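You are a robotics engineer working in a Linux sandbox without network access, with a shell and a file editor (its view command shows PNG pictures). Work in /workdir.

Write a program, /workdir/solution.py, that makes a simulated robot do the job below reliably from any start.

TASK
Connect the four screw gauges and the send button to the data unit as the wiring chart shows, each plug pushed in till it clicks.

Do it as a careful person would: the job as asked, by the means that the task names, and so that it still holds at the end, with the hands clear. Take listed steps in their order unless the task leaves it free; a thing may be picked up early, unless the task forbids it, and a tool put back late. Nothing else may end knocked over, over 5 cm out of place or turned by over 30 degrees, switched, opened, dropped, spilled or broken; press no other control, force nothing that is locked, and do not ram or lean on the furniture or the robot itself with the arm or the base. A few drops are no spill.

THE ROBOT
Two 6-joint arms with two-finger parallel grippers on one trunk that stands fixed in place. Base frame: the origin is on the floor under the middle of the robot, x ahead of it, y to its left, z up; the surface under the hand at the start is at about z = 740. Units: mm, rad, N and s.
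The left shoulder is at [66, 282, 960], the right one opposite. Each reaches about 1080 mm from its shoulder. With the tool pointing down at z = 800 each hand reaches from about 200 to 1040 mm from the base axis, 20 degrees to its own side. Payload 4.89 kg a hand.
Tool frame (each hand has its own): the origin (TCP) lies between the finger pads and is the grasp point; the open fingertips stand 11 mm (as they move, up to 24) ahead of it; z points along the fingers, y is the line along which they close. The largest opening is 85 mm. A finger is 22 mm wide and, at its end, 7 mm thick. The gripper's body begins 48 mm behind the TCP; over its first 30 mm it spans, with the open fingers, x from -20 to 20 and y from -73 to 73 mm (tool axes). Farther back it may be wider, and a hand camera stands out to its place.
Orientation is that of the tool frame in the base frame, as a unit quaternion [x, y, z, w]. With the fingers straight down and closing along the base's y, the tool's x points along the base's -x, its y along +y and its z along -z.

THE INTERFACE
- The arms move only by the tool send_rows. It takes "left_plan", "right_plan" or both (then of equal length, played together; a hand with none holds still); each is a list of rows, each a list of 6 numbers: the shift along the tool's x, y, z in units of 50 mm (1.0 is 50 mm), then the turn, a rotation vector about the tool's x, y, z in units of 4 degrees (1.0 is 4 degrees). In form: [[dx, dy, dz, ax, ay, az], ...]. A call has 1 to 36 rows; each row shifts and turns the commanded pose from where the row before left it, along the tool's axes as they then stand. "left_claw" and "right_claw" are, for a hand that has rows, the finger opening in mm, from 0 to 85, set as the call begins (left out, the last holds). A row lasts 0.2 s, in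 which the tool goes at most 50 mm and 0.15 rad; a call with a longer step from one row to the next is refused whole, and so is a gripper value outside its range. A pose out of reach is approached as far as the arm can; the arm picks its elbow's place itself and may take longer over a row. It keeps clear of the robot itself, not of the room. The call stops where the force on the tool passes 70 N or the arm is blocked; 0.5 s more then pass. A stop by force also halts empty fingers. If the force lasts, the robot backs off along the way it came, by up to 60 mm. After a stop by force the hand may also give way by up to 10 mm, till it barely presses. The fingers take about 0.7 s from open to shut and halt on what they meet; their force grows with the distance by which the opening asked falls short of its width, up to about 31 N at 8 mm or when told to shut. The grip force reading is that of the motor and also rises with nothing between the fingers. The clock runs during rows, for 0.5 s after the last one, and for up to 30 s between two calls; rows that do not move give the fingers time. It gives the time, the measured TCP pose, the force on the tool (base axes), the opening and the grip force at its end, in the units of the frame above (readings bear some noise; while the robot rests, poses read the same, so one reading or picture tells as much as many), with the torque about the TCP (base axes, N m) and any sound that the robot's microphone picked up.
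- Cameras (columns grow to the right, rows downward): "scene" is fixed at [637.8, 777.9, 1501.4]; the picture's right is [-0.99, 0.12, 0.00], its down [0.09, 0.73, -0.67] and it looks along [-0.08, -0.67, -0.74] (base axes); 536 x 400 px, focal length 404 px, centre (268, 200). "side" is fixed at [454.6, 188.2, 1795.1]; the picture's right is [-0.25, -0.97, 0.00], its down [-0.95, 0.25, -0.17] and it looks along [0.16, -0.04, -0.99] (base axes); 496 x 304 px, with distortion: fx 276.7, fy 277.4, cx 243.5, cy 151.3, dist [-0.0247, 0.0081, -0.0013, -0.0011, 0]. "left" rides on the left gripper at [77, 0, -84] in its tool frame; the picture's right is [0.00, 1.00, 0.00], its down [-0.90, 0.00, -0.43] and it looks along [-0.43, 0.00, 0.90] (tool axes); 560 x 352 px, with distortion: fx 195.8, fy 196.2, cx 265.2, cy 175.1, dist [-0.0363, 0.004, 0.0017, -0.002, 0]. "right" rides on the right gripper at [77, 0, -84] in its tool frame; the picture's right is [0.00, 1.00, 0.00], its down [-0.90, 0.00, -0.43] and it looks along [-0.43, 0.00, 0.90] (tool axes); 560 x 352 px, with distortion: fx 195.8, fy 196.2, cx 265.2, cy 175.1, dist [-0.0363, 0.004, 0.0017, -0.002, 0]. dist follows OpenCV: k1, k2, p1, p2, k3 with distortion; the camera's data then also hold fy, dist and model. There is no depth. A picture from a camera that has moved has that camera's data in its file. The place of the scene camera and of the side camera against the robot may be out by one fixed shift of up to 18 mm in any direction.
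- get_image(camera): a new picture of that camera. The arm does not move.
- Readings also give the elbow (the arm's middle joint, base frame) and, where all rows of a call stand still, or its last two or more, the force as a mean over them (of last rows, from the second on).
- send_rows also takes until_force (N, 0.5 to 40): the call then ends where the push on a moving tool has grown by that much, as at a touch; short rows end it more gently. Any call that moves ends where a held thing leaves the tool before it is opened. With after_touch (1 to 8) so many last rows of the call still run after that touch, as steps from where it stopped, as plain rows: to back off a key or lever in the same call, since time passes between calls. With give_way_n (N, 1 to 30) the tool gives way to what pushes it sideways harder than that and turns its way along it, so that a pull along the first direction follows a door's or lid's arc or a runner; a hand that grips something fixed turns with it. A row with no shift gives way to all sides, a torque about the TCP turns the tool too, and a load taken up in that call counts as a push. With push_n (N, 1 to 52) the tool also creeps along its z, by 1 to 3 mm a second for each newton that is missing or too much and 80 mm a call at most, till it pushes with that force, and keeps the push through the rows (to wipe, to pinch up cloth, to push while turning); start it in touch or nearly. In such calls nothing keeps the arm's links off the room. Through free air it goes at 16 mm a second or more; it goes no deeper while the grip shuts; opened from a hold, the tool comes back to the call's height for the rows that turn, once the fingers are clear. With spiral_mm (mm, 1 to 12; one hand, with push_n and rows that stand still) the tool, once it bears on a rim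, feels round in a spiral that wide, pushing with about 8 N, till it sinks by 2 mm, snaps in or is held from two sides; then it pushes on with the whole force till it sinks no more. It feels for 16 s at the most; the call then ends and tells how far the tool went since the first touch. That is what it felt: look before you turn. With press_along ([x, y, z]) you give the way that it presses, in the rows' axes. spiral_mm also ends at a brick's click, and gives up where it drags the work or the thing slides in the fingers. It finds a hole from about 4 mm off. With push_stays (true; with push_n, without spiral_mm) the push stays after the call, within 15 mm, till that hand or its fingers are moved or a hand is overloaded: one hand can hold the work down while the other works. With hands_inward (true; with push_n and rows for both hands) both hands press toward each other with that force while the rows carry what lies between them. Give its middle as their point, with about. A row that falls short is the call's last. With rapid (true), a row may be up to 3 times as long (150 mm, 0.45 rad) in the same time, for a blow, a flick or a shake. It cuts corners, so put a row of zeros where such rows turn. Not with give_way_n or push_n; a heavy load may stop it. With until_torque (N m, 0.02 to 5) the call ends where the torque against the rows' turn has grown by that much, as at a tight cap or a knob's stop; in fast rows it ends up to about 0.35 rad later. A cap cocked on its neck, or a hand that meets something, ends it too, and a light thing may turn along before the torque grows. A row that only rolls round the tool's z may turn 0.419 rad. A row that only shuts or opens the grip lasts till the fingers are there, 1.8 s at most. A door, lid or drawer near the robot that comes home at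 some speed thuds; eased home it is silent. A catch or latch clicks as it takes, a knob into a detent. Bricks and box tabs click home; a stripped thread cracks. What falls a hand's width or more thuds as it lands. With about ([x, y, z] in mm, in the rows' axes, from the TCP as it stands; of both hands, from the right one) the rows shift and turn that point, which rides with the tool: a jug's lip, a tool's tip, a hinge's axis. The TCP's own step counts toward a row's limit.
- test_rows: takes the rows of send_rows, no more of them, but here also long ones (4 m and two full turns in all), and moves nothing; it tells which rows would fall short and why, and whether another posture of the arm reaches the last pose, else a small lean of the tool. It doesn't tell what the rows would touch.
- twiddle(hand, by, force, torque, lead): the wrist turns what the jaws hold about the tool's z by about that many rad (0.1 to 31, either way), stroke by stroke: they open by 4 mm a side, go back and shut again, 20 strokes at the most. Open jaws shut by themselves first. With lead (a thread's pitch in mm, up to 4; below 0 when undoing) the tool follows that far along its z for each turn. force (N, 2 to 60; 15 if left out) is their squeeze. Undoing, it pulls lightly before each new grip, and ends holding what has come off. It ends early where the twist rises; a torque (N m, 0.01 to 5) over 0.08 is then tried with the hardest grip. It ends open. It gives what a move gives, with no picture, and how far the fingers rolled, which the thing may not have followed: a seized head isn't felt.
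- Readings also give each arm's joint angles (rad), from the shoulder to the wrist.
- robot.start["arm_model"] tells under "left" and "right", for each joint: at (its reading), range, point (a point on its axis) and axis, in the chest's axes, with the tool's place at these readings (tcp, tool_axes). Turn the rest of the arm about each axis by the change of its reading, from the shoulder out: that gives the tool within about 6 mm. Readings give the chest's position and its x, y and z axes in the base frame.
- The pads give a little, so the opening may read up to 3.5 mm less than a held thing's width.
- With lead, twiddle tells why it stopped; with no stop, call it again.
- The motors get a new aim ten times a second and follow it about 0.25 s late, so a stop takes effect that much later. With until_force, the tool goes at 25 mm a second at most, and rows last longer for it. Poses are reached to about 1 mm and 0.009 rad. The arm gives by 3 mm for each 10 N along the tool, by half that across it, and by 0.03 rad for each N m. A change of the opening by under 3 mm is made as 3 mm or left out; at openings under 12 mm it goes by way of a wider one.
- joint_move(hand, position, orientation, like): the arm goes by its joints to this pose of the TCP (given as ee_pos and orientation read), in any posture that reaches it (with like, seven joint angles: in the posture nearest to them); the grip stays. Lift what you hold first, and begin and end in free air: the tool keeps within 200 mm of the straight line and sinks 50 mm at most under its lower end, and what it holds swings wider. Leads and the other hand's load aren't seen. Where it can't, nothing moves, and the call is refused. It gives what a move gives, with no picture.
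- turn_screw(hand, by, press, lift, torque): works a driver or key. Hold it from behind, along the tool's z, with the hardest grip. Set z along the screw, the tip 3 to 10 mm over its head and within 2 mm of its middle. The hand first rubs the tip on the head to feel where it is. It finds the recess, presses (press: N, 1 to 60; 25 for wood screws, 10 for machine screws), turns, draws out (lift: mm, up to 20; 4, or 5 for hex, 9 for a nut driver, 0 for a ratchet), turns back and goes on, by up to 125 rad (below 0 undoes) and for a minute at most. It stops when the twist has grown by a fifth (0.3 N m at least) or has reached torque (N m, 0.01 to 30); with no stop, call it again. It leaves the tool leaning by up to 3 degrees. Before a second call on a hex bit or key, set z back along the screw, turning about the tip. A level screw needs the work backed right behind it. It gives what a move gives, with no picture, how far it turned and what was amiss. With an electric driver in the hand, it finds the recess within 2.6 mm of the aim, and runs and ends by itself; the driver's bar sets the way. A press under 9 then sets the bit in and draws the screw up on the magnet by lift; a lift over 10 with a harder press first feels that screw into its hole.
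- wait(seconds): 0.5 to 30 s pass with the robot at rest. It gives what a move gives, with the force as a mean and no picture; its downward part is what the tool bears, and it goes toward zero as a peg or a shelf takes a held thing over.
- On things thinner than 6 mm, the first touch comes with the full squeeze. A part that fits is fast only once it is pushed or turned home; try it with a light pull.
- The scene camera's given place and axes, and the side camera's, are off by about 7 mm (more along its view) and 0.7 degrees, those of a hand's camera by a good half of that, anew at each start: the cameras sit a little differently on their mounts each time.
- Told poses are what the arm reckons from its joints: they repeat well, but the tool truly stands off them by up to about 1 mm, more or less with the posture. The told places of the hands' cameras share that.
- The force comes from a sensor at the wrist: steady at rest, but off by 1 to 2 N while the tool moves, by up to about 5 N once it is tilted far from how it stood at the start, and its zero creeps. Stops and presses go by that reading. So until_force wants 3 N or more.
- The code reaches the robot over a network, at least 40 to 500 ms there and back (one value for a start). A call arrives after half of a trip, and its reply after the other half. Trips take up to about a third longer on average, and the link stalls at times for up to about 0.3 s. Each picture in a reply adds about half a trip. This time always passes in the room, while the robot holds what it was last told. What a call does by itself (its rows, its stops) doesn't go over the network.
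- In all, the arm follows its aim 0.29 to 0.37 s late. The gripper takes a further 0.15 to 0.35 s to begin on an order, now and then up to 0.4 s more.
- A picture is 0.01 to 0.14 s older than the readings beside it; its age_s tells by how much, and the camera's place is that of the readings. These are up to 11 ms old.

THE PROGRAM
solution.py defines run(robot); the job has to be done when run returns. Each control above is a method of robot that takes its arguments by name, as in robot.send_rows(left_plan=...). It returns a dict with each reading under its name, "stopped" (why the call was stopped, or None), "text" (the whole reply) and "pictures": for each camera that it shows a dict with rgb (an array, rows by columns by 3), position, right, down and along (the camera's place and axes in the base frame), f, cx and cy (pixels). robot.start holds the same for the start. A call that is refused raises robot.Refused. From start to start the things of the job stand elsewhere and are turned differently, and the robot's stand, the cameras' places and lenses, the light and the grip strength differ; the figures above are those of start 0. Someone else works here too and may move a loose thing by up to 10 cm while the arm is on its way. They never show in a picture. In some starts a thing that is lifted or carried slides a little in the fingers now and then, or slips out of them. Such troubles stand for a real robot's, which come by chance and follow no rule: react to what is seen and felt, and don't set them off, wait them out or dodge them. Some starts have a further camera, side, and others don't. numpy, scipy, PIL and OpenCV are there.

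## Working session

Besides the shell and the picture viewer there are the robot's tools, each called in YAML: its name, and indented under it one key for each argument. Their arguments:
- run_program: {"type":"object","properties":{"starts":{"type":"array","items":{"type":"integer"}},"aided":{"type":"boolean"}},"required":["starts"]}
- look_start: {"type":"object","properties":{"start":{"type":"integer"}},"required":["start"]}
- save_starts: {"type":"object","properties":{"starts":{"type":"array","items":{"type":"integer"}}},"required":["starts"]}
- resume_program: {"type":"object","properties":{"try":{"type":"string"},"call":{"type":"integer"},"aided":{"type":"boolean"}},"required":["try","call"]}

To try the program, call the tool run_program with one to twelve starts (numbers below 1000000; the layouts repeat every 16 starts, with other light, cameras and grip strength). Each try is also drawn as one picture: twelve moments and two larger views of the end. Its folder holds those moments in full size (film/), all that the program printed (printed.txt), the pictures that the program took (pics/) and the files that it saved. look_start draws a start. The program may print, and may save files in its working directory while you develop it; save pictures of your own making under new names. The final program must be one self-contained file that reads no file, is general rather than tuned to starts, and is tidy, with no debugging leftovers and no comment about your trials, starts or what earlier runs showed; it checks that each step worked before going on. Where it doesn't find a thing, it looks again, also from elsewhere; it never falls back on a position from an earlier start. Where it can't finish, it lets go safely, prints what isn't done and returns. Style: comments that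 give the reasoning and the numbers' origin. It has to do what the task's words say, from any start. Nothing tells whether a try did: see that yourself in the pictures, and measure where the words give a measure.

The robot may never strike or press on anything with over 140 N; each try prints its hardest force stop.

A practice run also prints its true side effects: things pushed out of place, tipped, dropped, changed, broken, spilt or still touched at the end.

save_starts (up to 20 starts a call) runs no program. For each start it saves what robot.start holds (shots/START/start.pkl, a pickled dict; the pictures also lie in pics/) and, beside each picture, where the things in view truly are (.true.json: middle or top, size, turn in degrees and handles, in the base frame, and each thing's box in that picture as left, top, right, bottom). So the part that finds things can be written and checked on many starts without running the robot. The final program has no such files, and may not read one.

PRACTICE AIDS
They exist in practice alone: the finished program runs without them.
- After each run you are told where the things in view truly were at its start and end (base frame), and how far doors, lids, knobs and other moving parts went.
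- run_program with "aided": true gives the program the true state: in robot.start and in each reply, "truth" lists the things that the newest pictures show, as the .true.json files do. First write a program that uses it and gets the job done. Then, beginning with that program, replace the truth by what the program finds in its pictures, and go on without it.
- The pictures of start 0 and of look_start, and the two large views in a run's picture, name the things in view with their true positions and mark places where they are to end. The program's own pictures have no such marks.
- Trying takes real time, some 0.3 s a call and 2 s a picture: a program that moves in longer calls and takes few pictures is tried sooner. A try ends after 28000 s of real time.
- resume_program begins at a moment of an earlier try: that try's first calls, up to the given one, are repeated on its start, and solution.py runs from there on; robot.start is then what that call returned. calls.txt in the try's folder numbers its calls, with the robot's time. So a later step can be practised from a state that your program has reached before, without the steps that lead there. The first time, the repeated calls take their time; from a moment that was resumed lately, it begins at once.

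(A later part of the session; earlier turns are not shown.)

View /workdir/v/a.png

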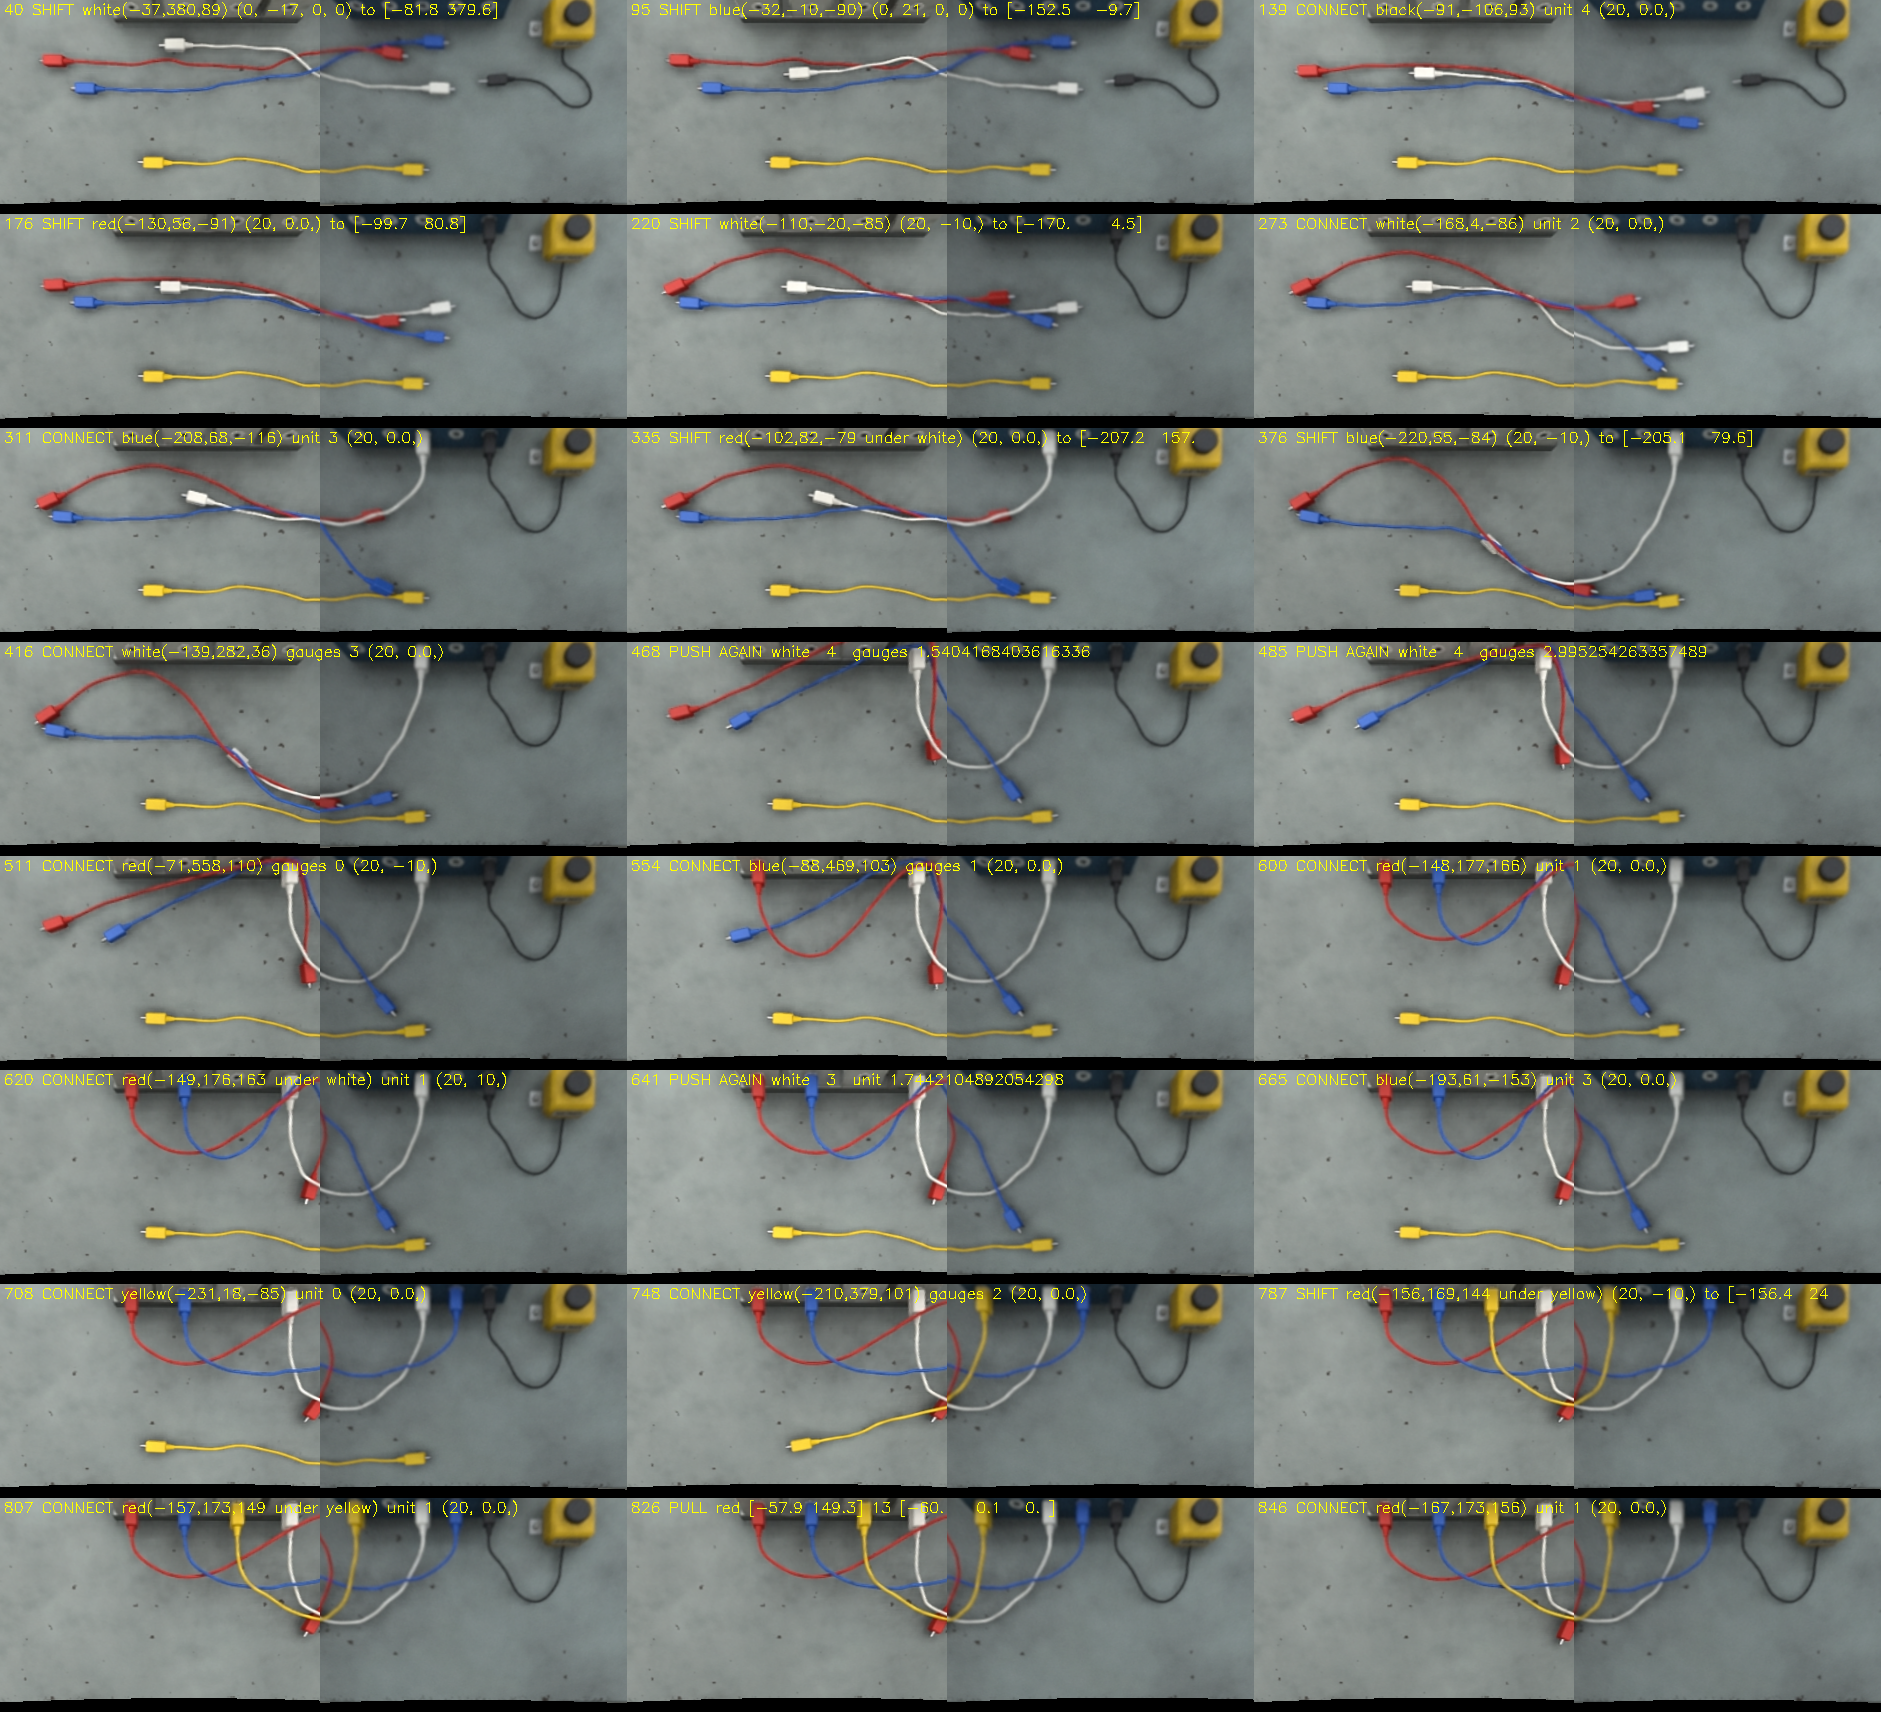

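```bash
cd /workdir && ls && wc -l src/*.py && cat src/10_base.py src/40_plugs.py
```

```text
__pycache__
collect.py
cordfit.py
crop.py
dev.py
exp1.py
geo.py
hooks.py
inject.py
ins.py
lg.sh
lib0.py
mk.sh
mont.py
offline.py
old
perturb.py
pics
runs
shots
show.py
solution.py
src
st.py
start0
t1.py
t_cal.py
t_chart.py
t_g.py
t_lay.py
t_plug.py
t_pull.py
t_rows.py
t_seat.py
t_sv.py
top.py
v
  154 src/10_base.py
   44 src/20_fixtures.py
   56 src/22_sockets.py
   34 src/24_calibrate.py
   84 src/30_chart.py
  216 src/40_plugs.py
   95 src/50_robot.py
   79 src/55_room.py
  179 src/60_plan.py
  552 src/70_job.py
 1493 total
"""Wire the four screw gauges and the send button to the data unit, as the wiring chart shows.

Only the two hand cameras are used. They find the rows of sockets, calibrate themselves on
them and read the chart. Then the robot looks at the bench, does the one step that is best
done next (connect a plug, shift one that is hemmed in, push one home again) and looks again.
A plug counts as connected once it has clicked and the last look still shows it home.

Lengths are in mm, angles in degrees and forces in N, unless a comment says otherwise.
"""
import contextlib
import functools
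import itertools
from typing import NamedTuple

import cv2
import numpy as np
from scipy import ndimage
from scipy.optimize import least_squares, linear_sum_assignment
from scipy.spatial import ConvexHull
from scipy.spatial.transform import Rotation

# ---------------------------------------------------------------------------
# Sizes of the things (mm), measured by triangulation from the hand cameras
# ---------------------------------------------------------------------------
NOMINAL_BENCH = 740.0        # from the robot's description; refined when calibrating
SOCKET_HEIGHT = 45.0         # socket axes above the bench
UNIT_PITCH = 44.0            # between the data unit's five sockets
GAUGE_PITCH = 70.0           # between the four gauges' sockets

HANDS = ("left", "right")
UP = np.array([0.0, 0.0, 1.0])


def turn(axis, degrees):
    return Rotation.from_euler(axis, degrees, degrees=True).as_matrix()


def tool_axes(yaw=0.0, pitch=0.0, roll=0.0):
    """Fingers down, camera behind them looking along the heading yaw.

    pitch swings the fingertips forward; roll leans the hand about the heading.
    """
    return turn("z", yaw) @ turn("x", roll) @ turn("y", -pitch) @ np.diag([-1.0, 1.0, -1.0])


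def grid(*axes):
    """All combinations of the given coordinates; the last index picks the coordinate."""
    return np.stack(np.meshgrid(*[np.atleast_1d(a) for a in axes], indexing="ij"), -1).astype(float)


def correlation(samples, pattern):
    """Normalised correlation along the last axis; unseen samples (NaN) lower the score."""
    seen = np.isfinite(samples)
    count = np.maximum(seen.sum(-1, keepdims=True), 1)
    a = np.where(seen, samples, 0.0)
    b = seen * pattern
    a = (a - a.sum(-1, keepdims=True) / count) * seen
    b = (b - b.sum(-1, keepdims=True) / count) * seen
    score = (a * b).sum(-1) / np.sqrt((a * a).sum(-1) * (b * b).sum(-1) + 1e-6)
    return score * np.sqrt(seen.mean(-1))


class Frame:
    """An origin and axes in the base frame."""

    def __init__(self, origin, axes):
        self.origin, self.axes = np.array(origin, float), np.array(axes, float)

    def to_base(self, points):
        return np.asarray(points, float) @ self.axes.T + self.origin

    def to_local(self, points):
        return (np.asarray(points, float) - self.origin) @ self.axes

    def relative(self, other):
        """Another frame as seen from this one."""
        return Frame(self.to_local(other.origin), self.axes.T @ other.axes)

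    def carrying(self, relative):
        """The frame that stands to this one as relative says."""
        return Frame(self.to_base(relative.origin), self.axes @ relative.axes)

    def shifted(self, shift):
        return Frame(self.origin + shift, self.axes)

    @property
    def yaw(self):
        return np.degrees(np.arctan2(self.axes[1, 0], self.axes[0, 0]))


class View:
    """One picture of a hand camera, with the geometry to measure in it."""

    def __init__(self, picture, tool, opening, mount):
        self.rgb = np.asarray(picture["rgb"], np.float32)
        self.tool, self.opening = tool, opening
        self.focal = np.array([picture["f"], picture.get("fy", picture["f"])])
        self.centre = np.array([picture["cx"], picture["cy"]])
        self.dist = np.asarray(picture.get("dist", np.zeros(5)), float)
        axes = np.column_stack([picture["right"], picture["down"], picture["along"]])
        self.told = Frame(picture["position"], Rotation.from_matrix(axes).as_matrix())
        self.remount(mount)

    def remount(self, mount):
        """Apply the camera's offset (mm, rad) from its told place."""
        self.camera = Frame(self.told.to_base(mount[:3]),
                            self.told.axes @ Rotation.from_rotvec(mount[3:]).as_matrix())

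    def project(self, points):
        local = self.camera.to_local(points)
        depth = np.maximum(local[..., 2], 1e-3)
        # The lens model folds back far outside the picture, so such points are held at its rim.
        x, y = np.clip(local[..., 0] / depth, -2.2, 2.2), np.clip(local[..., 1] / depth, -2.2, 2.2)
        k1, k2, p1, p2, k3 = self.dist
        r2 = x * x + y * y
        radial = 1 + r2 * (k1 + r2 * (k2 + r2 * k3))
        u = x * radial + 2 * p1 * x * y + p2 * (r2 + 2 * x * x)
        v = y * radial + p1 * (r2 + 2 * y * y) + 2 * p2 * x * y
        return np.stack([u, v], -1) * self.focal + self.centre

    def hand_mask(self):
        """The pixels that the hand's own fingers may cover."""
        mask = np.zeros(self.rgb.shape[:2], np.uint8)
        inner = self.opening / 2
        tip = fingertip_reach(self.opening)
        for side in (-1, 1):
            pad = grid([-12, 12], side * np.array([inner - 1, inner + 13]), [tip + 1, -20])
            links = grid([-20, 20], side * np.array([inner - 1, inner + 36]), [-16, -45])
            knuckle = grid([-20, 20], side * np.array([inner + 36, 80]), [-30, -70])
            palm = grid([-22, 22], side * np.array([0, 80]), [-46, -70])
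            for part in (pad, np.concatenate([links, knuckle]), palm):
                outline = self.project(self.tool.to_base(part.reshape(-1, 3)))
                cv2.fillConvexPoly(mask, cv2.convexHull(np.round(outline).astype(np.int32)), 1)
        return mask

    def without_hand(self, image, margin=0):
        """A float copy of an image of this view, with NaN where the hand is."""
        image = image.astype(np.float32)
        image[cv2.dilate(self.hand_mask(), np.ones((2 * margin + 1,) * 2, np.uint8)) > 0] = np.nan
        return image

    def sample(self, image, points):
        """The image's values at points of the base frame; NaN outside the picture."""
        pixels = self.project(points).astype(np.float32)
        flat = pixels.reshape(-1, 2)
        width = 1024
        padded = np.resize(flat, (-(-len(flat) // width), width, 2))
        values = cv2.remap(image, padded, None, cv2.INTER_LINEAR, borderValue=[np.nan] * 4)
        return values.reshape(-1, *image.shape[2:])[:len(flat)].reshape(pixels.shape[:-1] + image.shape[2:])


def fingertip_reach(opening):
    """How far the fingertips stand ahead of the TCP: 24 mm shut, 11 mm fully open."""
    return 24.0 - 13.0 * (opening / 85.0) ** 2.4


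# ---------------------------------------------------------------------------
# Finding plugs
# ---------------------------------------------------------------------------
# A plug's frame has its origin in the middle of the body and x along the pin.
PLUG_HALF = np.array([14.0, 8.0, 8.0])
CORD_EXIT = 27.0                     # the sleeve ends this far behind the body's middle
PIN = {colour: 14.0 if colour == "black" else 10.0 for colour in COLOURS}


def circle(x, radius):
    angles = np.arange(10) * np.pi / 5
    return np.column_stack([np.full(10, x), radius * np.cos(angles), radius * np.sin(angles)])


# Convex pieces of a plug: the body with its rounded corners, the sleeve, the cord's first bit.
PLUG_PIECES = (np.concatenate([grid(*[[-h, h] for h in PLUG_HALF - 1.5 * (1 - np.eye(3)[k])]).reshape(-1, 3)
                               for k in range(3)]),
               np.concatenate([circle(-14, 5.8), circle(-CORD_EXIT, 3.5)]),
               np.concatenate([circle(-CORD_EXIT, 2.3), circle(-34, 2.3)]))
PLUG_BACK = (PLUG_PIECES[0][PLUG_PIECES[0][:, 2] > 0],)


def ramp(value, low, high):
    return np.clip((value - low) / (high - low), 0, 1)


def colour_maps(view, unit):
    """For each lead's colour, how far each pixel shows it (0 to 1; NaN on the hand).

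    Exposure and colour cast change from picture to picture, so colours are taken as shares
    of the bench's colour: red 1.5/0.5/0.5, blue 0.6/0.8/1.5, yellow 1.8/1.5/0.5, white 1.4
    to 1.9 in all three, black 0.5.
    """
    bench = unit.to_base(grid(np.arange(-260, -20, 8), np.arange(-300, 600, 8), -SOCKET_HEIGHT))
    seen = view.sample(view.without_hand(view.rgb), bench).reshape(-1, 3)
    seen = seen[np.isfinite(seen).all(axis=1)]
    if len(seen) < 50:
        raise Trouble("the bench is out of view")
    share = view.rgb / np.maximum(np.median(seen, axis=0), 1)
    r, g, b = np.moveaxis(share, 2, 0)
    high, low = share.max(axis=2), share.min(axis=2)
    # White and black are told by brightness, against the bench's own light and shade nearby.
    shade = cv2.medianBlur(np.clip(g * 100, 80, 130).astype(np.uint8), 71) / 100
    neutral = 1 - ramp((high - low) / (high + 0.1), 0.25, 0.4)
    yellow = ramp((np.minimum(r, g) - b) / (high + 0.15), 0.15, 0.5)
    maps = {"red": ramp((r - np.maximum(g, b)) / (high + 0.15), 0.15, 0.5) * (1 - yellow),
            "blue": ramp((b - np.maximum(r, g)) / (high + 0.15), 0.12, 0.36) * ramp(b, 0.55, 0.8),
            "yellow": yellow,
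            "white": ramp(low / shade, 1.08, 1.33) * neutral,
            "black": (1 - ramp(high / shade, 0.55, 0.8)) * neutral}
    hand = view.hand_mask() > 0
    return {colour: np.where(hand, np.nan, image).astype(np.float32) for colour, image in maps.items()}


def inside(outline, pixels):
    """How far (px) pixels lie inside the convex outline of some projected points."""
    sides = ConvexHull(outline, qhull_options="QJ").equations
    return -(pixels @ sides[:, :2].T + sides[:, 2]).max(axis=1)


def silhouette(view, frame, pixels, pieces):
    """How far a plug in that frame covers each pixel, with the lens's soft edge."""
    depth = np.max([inside(view.project(frame.to_base(piece)), pixels) for piece in pieces], axis=0)
    return 0.5 + 0.5 * np.tanh(depth / 1.1)


class Sighting:
    """The pixels round one supposed plug, to which its pose is fitted."""

    def __init__(self, view, maps, colour, middle, reach, faint_sides=False):
        self.view, self.faint_sides = view, faint_sides
        box = view.project(middle + grid([-reach, reach], [-reach, reach], [-10, 10]).reshape(-1, 3))
        size = view.rgb.shape[1::-1]
        low, high = np.clip(box.min(axis=0), 0, size).astype(int), np.clip(box.max(axis=0), 0, size).astype(int)
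        pixels = grid(np.arange(low[0], high[0]), np.arange(low[1], high[1])).reshape(-1, 2)
        ray = middle - view.camera.origin
        pixels = pixels[np.linalg.norm(pixels - view.project(middle), axis=1)
                        < 1.15 * reach * view.focal[0] / (ray @ view.camera.axes[:, 2])]
        columns, rows = pixels.T.astype(int)
        self.shown = maps[colour][rows, columns]
        # Shadows pass for black, so black does not count as something that hides a plug.
        self.foreign = np.max([maps[c][rows, columns] for c in COLOURS if c not in (colour, "black")], axis=0)
        seen = np.isfinite(self.shown)
        self.pixels, self.shown, self.foreign = pixels[seen], self.shown[seen], self.foreign[seen]

    def expected(self, frame):
        """How far each pixel should show the colour; faint sides may show it or not."""
        whole = silhouette(self.view, frame, self.pixels, PLUG_PIECES)
        if not self.faint_sides:
            return whole
        return np.clip(self.shown, silhouette(self.view, frame, self.pixels, PLUG_BACK + PLUG_PIECES[1:]), whole)

    def misfit(self, frame):
        # Where another lead shows, the plug may well lie under it.
        return (self.expected(frame) - self.shown) * (1 - self.foreign)

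    def fit(self, pose, start, spread):
        """The values near start for which the frame pose(values) fits best."""
        start = np.array(start, float)
        return least_squares(lambda x: np.r_[self.misfit(pose(x)), (x - start) / spread], start,
                             x_scale=spread, diff_step=None, max_nfev=25, ftol=1e-4).x

    def quality(self, frame):
        """The overlap (0 to 1) of the body with the colour on it and closely round it."""
        depth = inside(self.view.project(frame.to_base(PLUG_PIECES[0])), self.pixels)
        per_mm = self.view.focal[0] / self.view.camera.to_local(frame.origin)[2]
        weight = (depth > -6 * per_mm) * (1 - self.foreign)
        model = self.expected(frame)
        either = max((weight * np.maximum(model, self.shown)).sum(), 300 * per_mm ** 2)
        return (weight * np.minimum(model, self.shown)).sum() / either


class Plug:
    """A loose plug as seen on the bench."""

    def __init__(self, colour, frame, quality=1.0, distance=0.0):
        self.colour, self.frame, self.quality, self.distance = colour, frame, quality, distance
        self.under = set()       # the colours of the cords that lie on top of it
        self.link = None         # its place in the wiring


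def lying(x, y, yaw, bench):
    return Frame([x, y, bench + PLUG_HALF[2]], turn("z", yaw))


def fit_lying_plug(view, maps, colour, middle, bench, headings):
    """The plug that lies near middle, tried from each of the rough headings."""
    # The sides of a white plug can be as grey as the bench that it lies on.
    sighting = Sighting(view, maps, colour, middle, 36, faint_sides=colour == "white")
    if len(sighting.pixels) < 100:
        return Plug(colour, lying(*middle[:2], 0, bench), 0.0)

    def cost(values):
        return (sighting.misfit(lying(*values, bench)) ** 2).sum()

    starts = sorted(([*middle[:2], heading] for heading in headings), key=cost)
    # The body alone looks the same from both ends; only the sleeve tells them apart.
    opposite = [start for start in starts if np.cos(np.radians(start[2] - starts[0][2])) < -0.8]
    fits = [sighting.fit(lambda v: lying(*v, bench), start, [10, 10, 40]) for start in starts[:1] + opposite[:1]]
    frame = lying(*min(fits, key=cost), bench)
    plug = Plug(colour, frame, sighting.quality(frame), np.linalg.norm(frame.origin - view.camera.origin))
    # A cord across the plug's back hides a fifth of it or more.
    back = frame.to_base(grid(np.arange(-11, 12, 2), np.arange(-5, 6, 2), PLUG_HALF[2]))
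    plug.under = {c for c in COLOURS if c != colour and np.nan_to_num(view.sample(maps[c], back)).mean() > 0.1}
    return plug


# The part of the bench that is searched, in the unit's frame; the bench ends 290 mm before the unit.
BENCH_GRID = grid(np.arange(-296, 60, 2.0), np.arange(-420, 720, 2.0), -SOCKET_HEIGHT)[:, :, 0]
BEFORE_SOCKETS = BENCH_GRID[..., 0] < 15


def without_boxes(view, maps, boxes):
    """The colour maps with NaN where these known things show."""
    mask = np.zeros(view.rgb.shape[:2], np.uint8)
    for box in boxes:
        corners = box.corners()
        if (view.camera.to_local(corners)[:, 2] > 20).all():
            cv2.fillConvexPoly(mask, cv2.convexHull(np.round(view.project(corners)).astype(np.int32)), 1)
    return {colour: np.where(mask, np.nan, image).astype(np.float32) for colour, image in maps.items()}


def find_plugs(view, maps, unit, colours):
    """The plugs of these colours that lie on the bench: patches of colour thicker than a cord."""
    bench = unit.origin[2] - SOCKET_HEIGHT
    points = unit.to_base(BENCH_GRID + [0, 0, PLUG_HALF[2]])
    near = BEFORE_SOCKETS & (np.linalg.norm(points - view.camera.origin, axis=-1) < 490)
    disc = (np.hypot(*np.mgrid[-5:6, -5:6]) < 4.6).astype(np.float32)
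    plugs = []
    for colour in colours:
        top = np.nan_to_num(view.sample(maps[colour], points))
        thickness = cv2.GaussianBlur(cv2.filter2D(top, -1, disc / disc.sum()), (0, 0), 1.5)
        peaks = (thickness == ndimage.maximum_filter(thickness, 15)) & (thickness > 0.42) & near
        # Anything that fills 44 mm square is bigger than a plug.
        peaks &= cv2.blur(top, (22, 22)) < 0.62
        for middle in points[peaks][np.argsort(-thickness[peaks])[:5]]:
            plugs.append(fit_lying_plug(view, maps, colour, middle, bench, range(0, 360, 20)))
    return plugs


def find_cords(view, maps, unit):
    """For each colour, the points of the bench that its lead covers."""
    points = unit.to_base(BENCH_GRID + [0, 0, 3])
    near = BEFORE_SOCKETS & (np.linalg.norm(points - view.camera.origin, axis=-1) < 420)
    return {colour: points[near & (np.nan_to_num(view.sample(maps[colour], points)) > 0.6)] for colour in COLOURS}


def find_button(view, maps, unit):
    """The send button's case: the one yellow patch that is far bigger than a plug."""
    points = unit.to_base(BENCH_GRID + [0, 0, 25])
    yellow = (np.nan_to_num(view.sample(maps["yellow"], points)) > 0.5).astype(np.uint8)
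    # Closing fills in the black cap; opening wipes out the yellow lead.
    solid = cv2.morphologyEx(yellow, cv2.MORPH_CLOSE, np.ones((19, 19), np.uint8))
    solid = cv2.morphologyEx(solid, cv2.MORPH_OPEN, np.ones((21, 21), np.uint8))
    solid &= np.linalg.norm(points - view.camera.origin, axis=-1) < 490
    labels, count = ndimage.label(solid)
    if not count:
        raise Trouble("the send button is not in view")
    middle = points[labels == 1 + np.argmax(ndimage.sum(yellow, labels, range(1, count + 1)))].mean(axis=0)
    return Box(Frame(middle, unit.axes), [-38, -38, -25], [38, 38, 40])


def seated(socket, out=0.0, roll=0.0):
    """A plug in this socket, out mm short of home; at home its body is 1 mm from the face."""
    return Frame(socket.to_base([-PLUG_HALF[0] - 1 - out, 0, 0]), socket.axes @ turn("x", roll))


def fit_seated_plug(view, maps, colour, socket):
    """How far (mm) the plug in this socket stands out from home, and how well it shows there."""
    sighting = Sighting(view, maps, colour, seated(socket, 4).origin, 30)
    if len(sighting.pixels) < 100:
        return 0.0, 0.0
    values = sighting.fit(lambda v: seated(socket, *v), [2, 0], [10, 20])
    return values[0], sighting.quality(seated(socket, *values))
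```

```bash
cd /workdir && cat src/50_robot.py src/55_room.py src/60_plan.py
```

```text
# ---------------------------------------------------------------------------
# Moving and looking
# ---------------------------------------------------------------------------
ROW_MM, ROW_DEGREES = 50.0, 4.0      # the units of a row
STILL = [0.0] * 6


class Trouble(Exception):
    """A step did not work out; the text says which."""


class Arms:
    """The two arms, driven by poses in the base frame."""

    def __init__(self, robot):
        self.robot = robot
        self.state = robot.start
        self.mount = {hand: np.zeros(6) for hand in HANDS}

    def tool(self, hand):
        return Frame(self.state[hand + "_ee_pos"],
                     Rotation.from_quat(self.state[hand + "_orientation"]).as_matrix())

    def opening(self, hand):
        return self.state[hand + "_gripper_width"]

    @property
    def clicked(self):
        """Whether the microphone heard a plug snap in during the last call."""
        return "snap" in str(self.state.get("heard"))

    def send(self, **orders):
        """Play rows; returns why they were stopped, if they were."""
        try:
            self.state = self.robot.send_rows(**orders)
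        except self.robot.Refused as refusal:
            raise Trouble(f"a move was refused: {refusal}") from refusal
        return self.state["stopped"]

    def plan(self, hand, path, step=45.0):
        """Rows along straight lines through the poses of path."""
        rows, here = [], self.tool(hand)
        for goal in path:
            shift = goal.origin - here.origin
            spin = Rotation.from_matrix(here.axes.T @ goal.axes).as_rotvec()
            count = int(max(np.linalg.norm(shift) / step, np.linalg.norm(spin) / 0.14)) + 1
            for k in range(count):
                axes = here.axes @ Rotation.from_rotvec(spin * k / count).as_matrix()
                rows.append([float(value) / count for value in
                             np.r_[shift @ axes / ROW_MM, np.degrees(spin) / ROW_DEGREES]])
            here = goal
        return rows

    def move(self, paths, openings=None, step=45.0):
        """Take one or both hands through free air; paths holds a list of poses for each."""
        plans = {hand: self.plan(hand, path, step) for hand, path in paths.items()}
        # One still row at the end lets the arm settle before a picture is taken.
        length = max(map(len, plans.values())) + 1
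        claws = {hand + "_claw": width for hand, width in (openings or {}).items()}
        for first in range(0, length, 36):
            part = {hand + "_plan": (rows + [STILL] * length)[first:min(first + 36, length)]
                    for hand, rows in plans.items()}
            stopped = self.send(**part, **claws)
            if stopped:
                raise Trouble("a move was stopped: " + stopped)

    def feel(self, hand, path, force, step):
        """Follow the path until the push on the tool grows by force; returns why it stopped, if it did."""
        rows = self.plan(hand, path, step)
        for first in range(0, len(rows), 36):
            stopped = self.send(**{hand + "_plan": rows[first:first + 36]}, until_force=force)
            if stopped:
                return stopped
        return None

    def grip(self, hand, opening):
        self.send(**{hand + "_plan": [STILL] * 3, hand + "_claw": opening})

    def look(self, hand):
        picture = self.robot.get_image(camera=hand)["pictures"][hand]
        return View(picture, self.tool(hand), self.opening(hand), self.mount[hand])


CAMERA_IN_TOOL = np.array([77.0, 0.0, -84.0])


def aim_camera(target, distance, axes, sight=12.0):
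    """The tool pose that shows target at that distance, sight degrees off the fingers' direction.

    The fingertips appear 39 degrees off that direction, so smaller angles are in clear view.
    """
    ray = axes @ np.array([-np.sin(np.radians(sight)), 0.0, np.cos(np.radians(sight))])
    return Frame(target - distance * ray - axes @ CAMERA_IN_TOOL, axes)


# ---------------------------------------------------------------------------
# Room for the hand
# ---------------------------------------------------------------------------
class Box:
    """A block between two corners in some frame."""

    def __init__(self, frame, low, high):
        self.frame, self.low, self.high = frame, np.array(low, float), np.array(high, float)

    def corners(self):
        return self.frame.to_base(grid(*zip(self.low, self.high)).reshape(-1, 3))

    def distance(self, points):
        """How far the nearest of the points is from the block; below 0 if it lies inside."""
        local = self.frame.to_local(points)
        beyond = np.maximum(self.low - local, local - self.high)
        return (np.linalg.norm(np.maximum(beyond, 0), axis=1) + np.minimum(beyond.max(axis=1), 0)).min()


def fixture_boxes(rows):
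    """The unit's case and the gauges' base plate, blocks and dials."""
    unit, gauges = rows["unit"], rows["gauges"]
    return [Box(unit, [0, -114, -45], [110, 114, 56]),
            Box(gauges, [-6, -142, -45], [120, 142, -30]),
            Box(gauges, [0, -135, -45], [120, 135, 37]),
            Box(gauges, [21, -140, 37], [120, 140, 230])]


PLUG_AXIS = grid(np.arange(-24, 25, 6), 0, 0).reshape(-1, 3)


def plug_boxes(frame):
    """A plug's body, and the pin and sleeve on its axis."""
    return [Box(frame, -PLUG_HALF, PLUG_HALF), Box(frame, [-CORD_EXIT, -3, -3], [24, 3, 3])]


@functools.lru_cache
def hand_outline(opening):
    """Points on the skin of the hand in its tool frame, from the robot's description and pictures."""
    tip, inner = fingertip_reach(opening), opening / 2
    stations = [-100, -70, -24, -10, 0, tip - 7, tip]
    widths = [62, 66, inner + 31, inner + 20, inner + 12, inner + 10, inner + 7]
    points = []
    for z in np.linspace(tip, -100, 26):
        # The pads are 22 mm wide, the inner links 40 mm and the outer links 28 mm.
        for y in np.linspace(inner, np.interp(z, stations, widths), 3 if z > 0 else 6):
            deep = 11 if z > -10 else 20 if y < inner + 25 else 14
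            points += [grid(np.linspace(-deep, deep, 5), [y, -y], z).reshape(-1, 3)]
    angles = np.arange(24) * np.pi / 12
    points += [np.column_stack([45 * np.cos(angles), 45 * np.sin(angles), np.full(24, z)])
               for z in range(-100, -300, -15)]
    points += [grid([-55, 65, 102], np.arange(-30, 31, 15), [-84, -102, -120]).reshape(-1, 3)]   # case, camera
    return np.concatenate(points)


def clearance(tool, opening, boxes):
    """The gap between the hand and the nearest box; boxes far from the fingers cannot be that."""
    points = tool.to_base(hand_outline(round(opening)))
    return min((box.distance(points) for box in boxes if box.distance(tool.origin[None]) < 140), default=np.inf)


def within_reach(hand, tool):
    """Whether the arm gets there, by the link lengths and joint ranges of its model.

    The arms turn about (60, +-420) at a height of 960. The wrist lies 242 mm behind the TCP,
    100 mm ahead of the forearm's end and 127 mm aside; upper arm and forearm span 817 mm.
    The hand rolls 175 degrees either way from the arm's own direction.
    """
    wrist = tool.to_base([0, 0, -242]) - [60, 420 if hand == "left" else -420, 960]
    radial = np.sqrt(max(wrist[0] ** 2 + wrist[1] ** 2 - 127 ** 2, 0))
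    heading = np.arctan2(-tool.axes[0, 1], tool.axes[1, 1])
    roll = np.degrees(heading - np.arctan2(wrist[1], wrist[0]))
    return np.hypot(radial - 100, wrist[2]) < 795 and abs(roll) < 165


def hands_for(*poses):
    return [hand for hand in HANDS if all(within_reach(hand, pose) for pose in poses)]


# ---------------------------------------------------------------------------
# Ways to take a plug
# ---------------------------------------------------------------------------
PLUG_WIDTH = 2 * PLUG_HALF[1]
HOVER = 60.0                 # from this far back along the fingers the plug shows clear of them
CORD_CLEAR = 5.5             # fingertips this high above the bench pass over a 4.5 mm cord


def withdrawn(tool, distance):
    return tool.shifted(-distance * tool.axes[:, 2])


class Grasp(NamedTuple):
    """The pads on a plug's sides, along mm ahead of its middle, with the hand leaning (degrees)."""
    pitch: float
    roll: float = 0.0
    along: float = -3.0
    flip: float = 0.0        # 180 puts the camera over the pin instead of the cord

    @property
    def steep(self):
        """Rolling lifts one finger, until at 27 degrees it reaches only 3 mm down the plug's side."""
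        return abs(self.roll) > 15

    @property
    def opening(self):
        """3 to 4.5 mm of play a side: enough for the aim, and little enough to keep other cords out."""
        return 22.0 if self.steep else 25.0

    def pose(self, plug, tips=1.5):
        """The tool pose with the fingertips' lowest corner tips above the bench."""
        axes = tool_axes(plug.yaw + self.flip, self.pitch, self.roll)
        corner = np.abs(axes[2, :2]) @ [11, self.opening / 2 + 7]
        depth = (PLUG_HALF[2] - tips - corner) / -axes[2, 2]
        return withdrawn(Frame(plug.to_base([self.along, 0, 0]), axes), fingertip_reach(PLUG_WIDTH) - depth)

    def fits(self, plug, boxes, margin=2.0):
        """Whether the open hand gets down to the plug between these boxes."""
        pose = self.pose(plug)
        return all(clearance(withdrawn(pose, back), self.opening, boxes) > margin for back in (0, 20, 45, 75))


def both_ways(angles):
    return [sign * angle for angle in angles for sign in (1, -1)]


# A pitch of 20 degrees keeps the hand off the sockets' face and the gauges' dials while it pushes
# a plug in. Its knuckles stand out 66 mm, so beside that face it has to roll away from it.
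UPRIGHT = Grasp(20)
CORD_GRASP = Grasp(0, along=0)
FIRM_GRASPS = [UPRIGHT] + [Grasp(20, roll) for roll in both_ways([5, 10])]
# These hold a plug well enough to lay it somewhere else.
LEANS = ([(0, roll) for roll in [0] + both_ways([7, 13, 17, 21, 24, 27])]
         + list(itertools.product(both_ways([30]), [0] + both_ways([10]))))
LIGHT_GRASPS = [Grasp(*lean, along, flip) for along, flip in ((0, 0), (0, 180), (8, 0), (-8, 0)) for lean in LEANS]


def first_usable(grasps, plug, boxes, *poses):
    """The first grasp that fits between the boxes, for a hand that reaches these further poses too."""
    return next((grasp for grasp in grasps if hands_for(grasp.pose(plug), *poses) and grasp.fits(plug, boxes)), None)


def straight_pieces(points, bench):
    """Frames along the straight, lone pieces of a cord that was seen at these points."""
    for point in points[::6]:
        near = points[np.linalg.norm(points - point, axis=1) < 16, :2]
        if len(near) > 12:
            spread, axes = np.linalg.eigh(np.cov(near.T))
            if spread[0] < 2.5 ** 2 and spread[1] > 7 ** 2:
                along = axes[:, 1] * np.sign(axes[0, 1] + 1e-9)
                yield lying(*near.mean(axis=0), np.degrees(np.arctan2(along[1], along[0])), bench)


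# ---------------------------------------------------------------------------
# Choosing the order
# ---------------------------------------------------------------------------
CORD_LENGTH = {"red": 460, "blue": 480, "yellow": 340, "white": 360, "black": 230}
# What stands in the way of taking a plug, weighed: a cord on top of it gets between the
# fingers and is wound up as the plug turns, and without room for the hand it cannot be taken.
COVERED, NO_ROOM = 1.0, 3.0


def cord_course(one, other, stiffness):
    """A cubic curve between two plugs that leaves each along its axis, and its length."""
    t = np.linspace(0, 1, 60)[:, None]
    near, far = [-CORD_EXIT, 0, 0], [-CORD_EXIT - stiffness, 0, 0]
    points = ((1 - t) ** 3 * one.to_base(near) + 3 * t * (1 - t) ** 2 * one.to_base(far)
              + 3 * t ** 2 * (1 - t) * other.to_base(far) + t ** 3 * other.to_base(near))
    return points, np.linalg.norm(np.diff(points, axis=0), axis=1).sum()


def trailing(leader, follower, length):
    """Where a lead's other plug ends up: a cord that falls short drags it along its own axis."""
    for _ in range(50):
        if cord_course(leader, follower, 110)[1] < length:
            break
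        follower = follower.shifted(-6 * follower.axes[:, 0])
    return follower


def slack_course(one, other, length):
    """The course of a cord of that length; slack bows it out. It is right to about 25 mm."""
    for stiffness in range(20, 260, 10):
        points, used = cord_course(one, other, stiffness)
        if used > length:
            break
    return points


def nearness(points, plug, full, none):
    """1 if any of the points lies within full mm of the plug's middle, down to 0 at none mm."""
    return 1 - ramp(np.linalg.norm(points[:, :2] - plug.origin[:2], axis=1).min(initial=none), full, none)


class Outlook:
    """How hard the loose plugs will be to take, depending on the order in which they go in.

    A connected lead arches out over the bench, and a seated plug juts out over it. places holds
    each loose plug's frame, anchors the fixed ends of each lead, and cords the leads as seen.
    """

    def __init__(self, places, anchors, cords, fixed, row):
        self.places, self.anchors, self.cords, self.fixed, self.row = places, anchors, cords, fixed, row
        self.ends = {colour: frozenset(p for p in places if p.colour == colour) for colour in COLOURS}
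        for name in ("lead", "way_to_take", "obstacle", "best_order"):
            setattr(self, name, functools.lru_cache(None)(getattr(self, name)))

    def lead(self, colour, done):
        """The frames of a lead's plugs and its cord's course, once the plugs in done are seated."""
        frames = {p: seated(p.link.socket) if p in done else self.places[p] for p in self.ends[colour]}
        moved = [p for p, frame in frames.items() if frame is not p.frame]
        if not moved or len(frames) + len(self.anchors[colour]) < 2:
            return frames, None
        for plug in frames.keys() - moved:
            frames[plug] = trailing(frames[moved[0]], plug.frame, CORD_LENGTH[colour])
        return frames, slack_course(*frames.values(), *self.anchors[colour], CORD_LENGTH[colour])

    def way_to_take(self, plug, done):
        """The plug's frame, the grasp that the fixed things leave room for, and the cost of that."""
        frame = self.lead(plug.colour, done)[0][plug]
        grasp = first_usable(FIRM_GRASPS, frame, self.fixed, plug.link.pose)
        if grasp:
            return frame, grasp, abs(grasp.roll) / 40
        grasp = first_usable(LIGHT_GRASPS, frame, self.fixed)
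        return frame, grasp or UPRIGHT, NO_ROOM if grasp else 2 * NO_ROOM

    def obstacle(self, plug, done, colour, others_done):
        """How much the lead of that colour is in the way of the plug."""
        frame, grasp, _ = self.way_to_take(plug, done)
        frames, course = self.lead(colour, others_done)
        boxes = [box for other, place in frames.items() for box in plug_boxes(place)
                 if other is not plug and np.linalg.norm(place.origin - frame.origin) < 130]
        if boxes and not grasp.fits(frame, boxes):
            return NO_ROOM
        if colour == plug.colour:
            return 0.0
        if course is not None:
            return COVERED * nearness(course, frame, 12, 42)
        if frame is plug.frame and colour in plug.under:
            return COVERED
        return 0.3 * COVERED * nearness(self.cords[colour], frame, 12, 26)

    def hindrance(self, plug, done):
        own = done & self.ends[plug.colour]
        return self.way_to_take(plug, own)[2] + sum(self.obstacle(plug, own, colour, done & ends)
                                                    for colour, ends in self.ends.items())

    def best_order(self, done=frozenset()):
        """The least cost of seating the other plugs, and their order, each with its hindrance."""
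        choices = []
        for plug in self.places.keys() - done:
            cost, order = self.best_order(done | {plug})
            hindrance = self.hindrance(plug, done)
            # Other things equal, near plugs go first: the cord of a far one sweeps over them.
            early = -self.row.to_local(self.places[plug].origin)[0] * len(order) / 5000
            choices.append((cost + hindrance + early, [(plug, hindrance)] + order))
        return min(choices, key=lambda choice: choice[0], default=(0.0, []))
```

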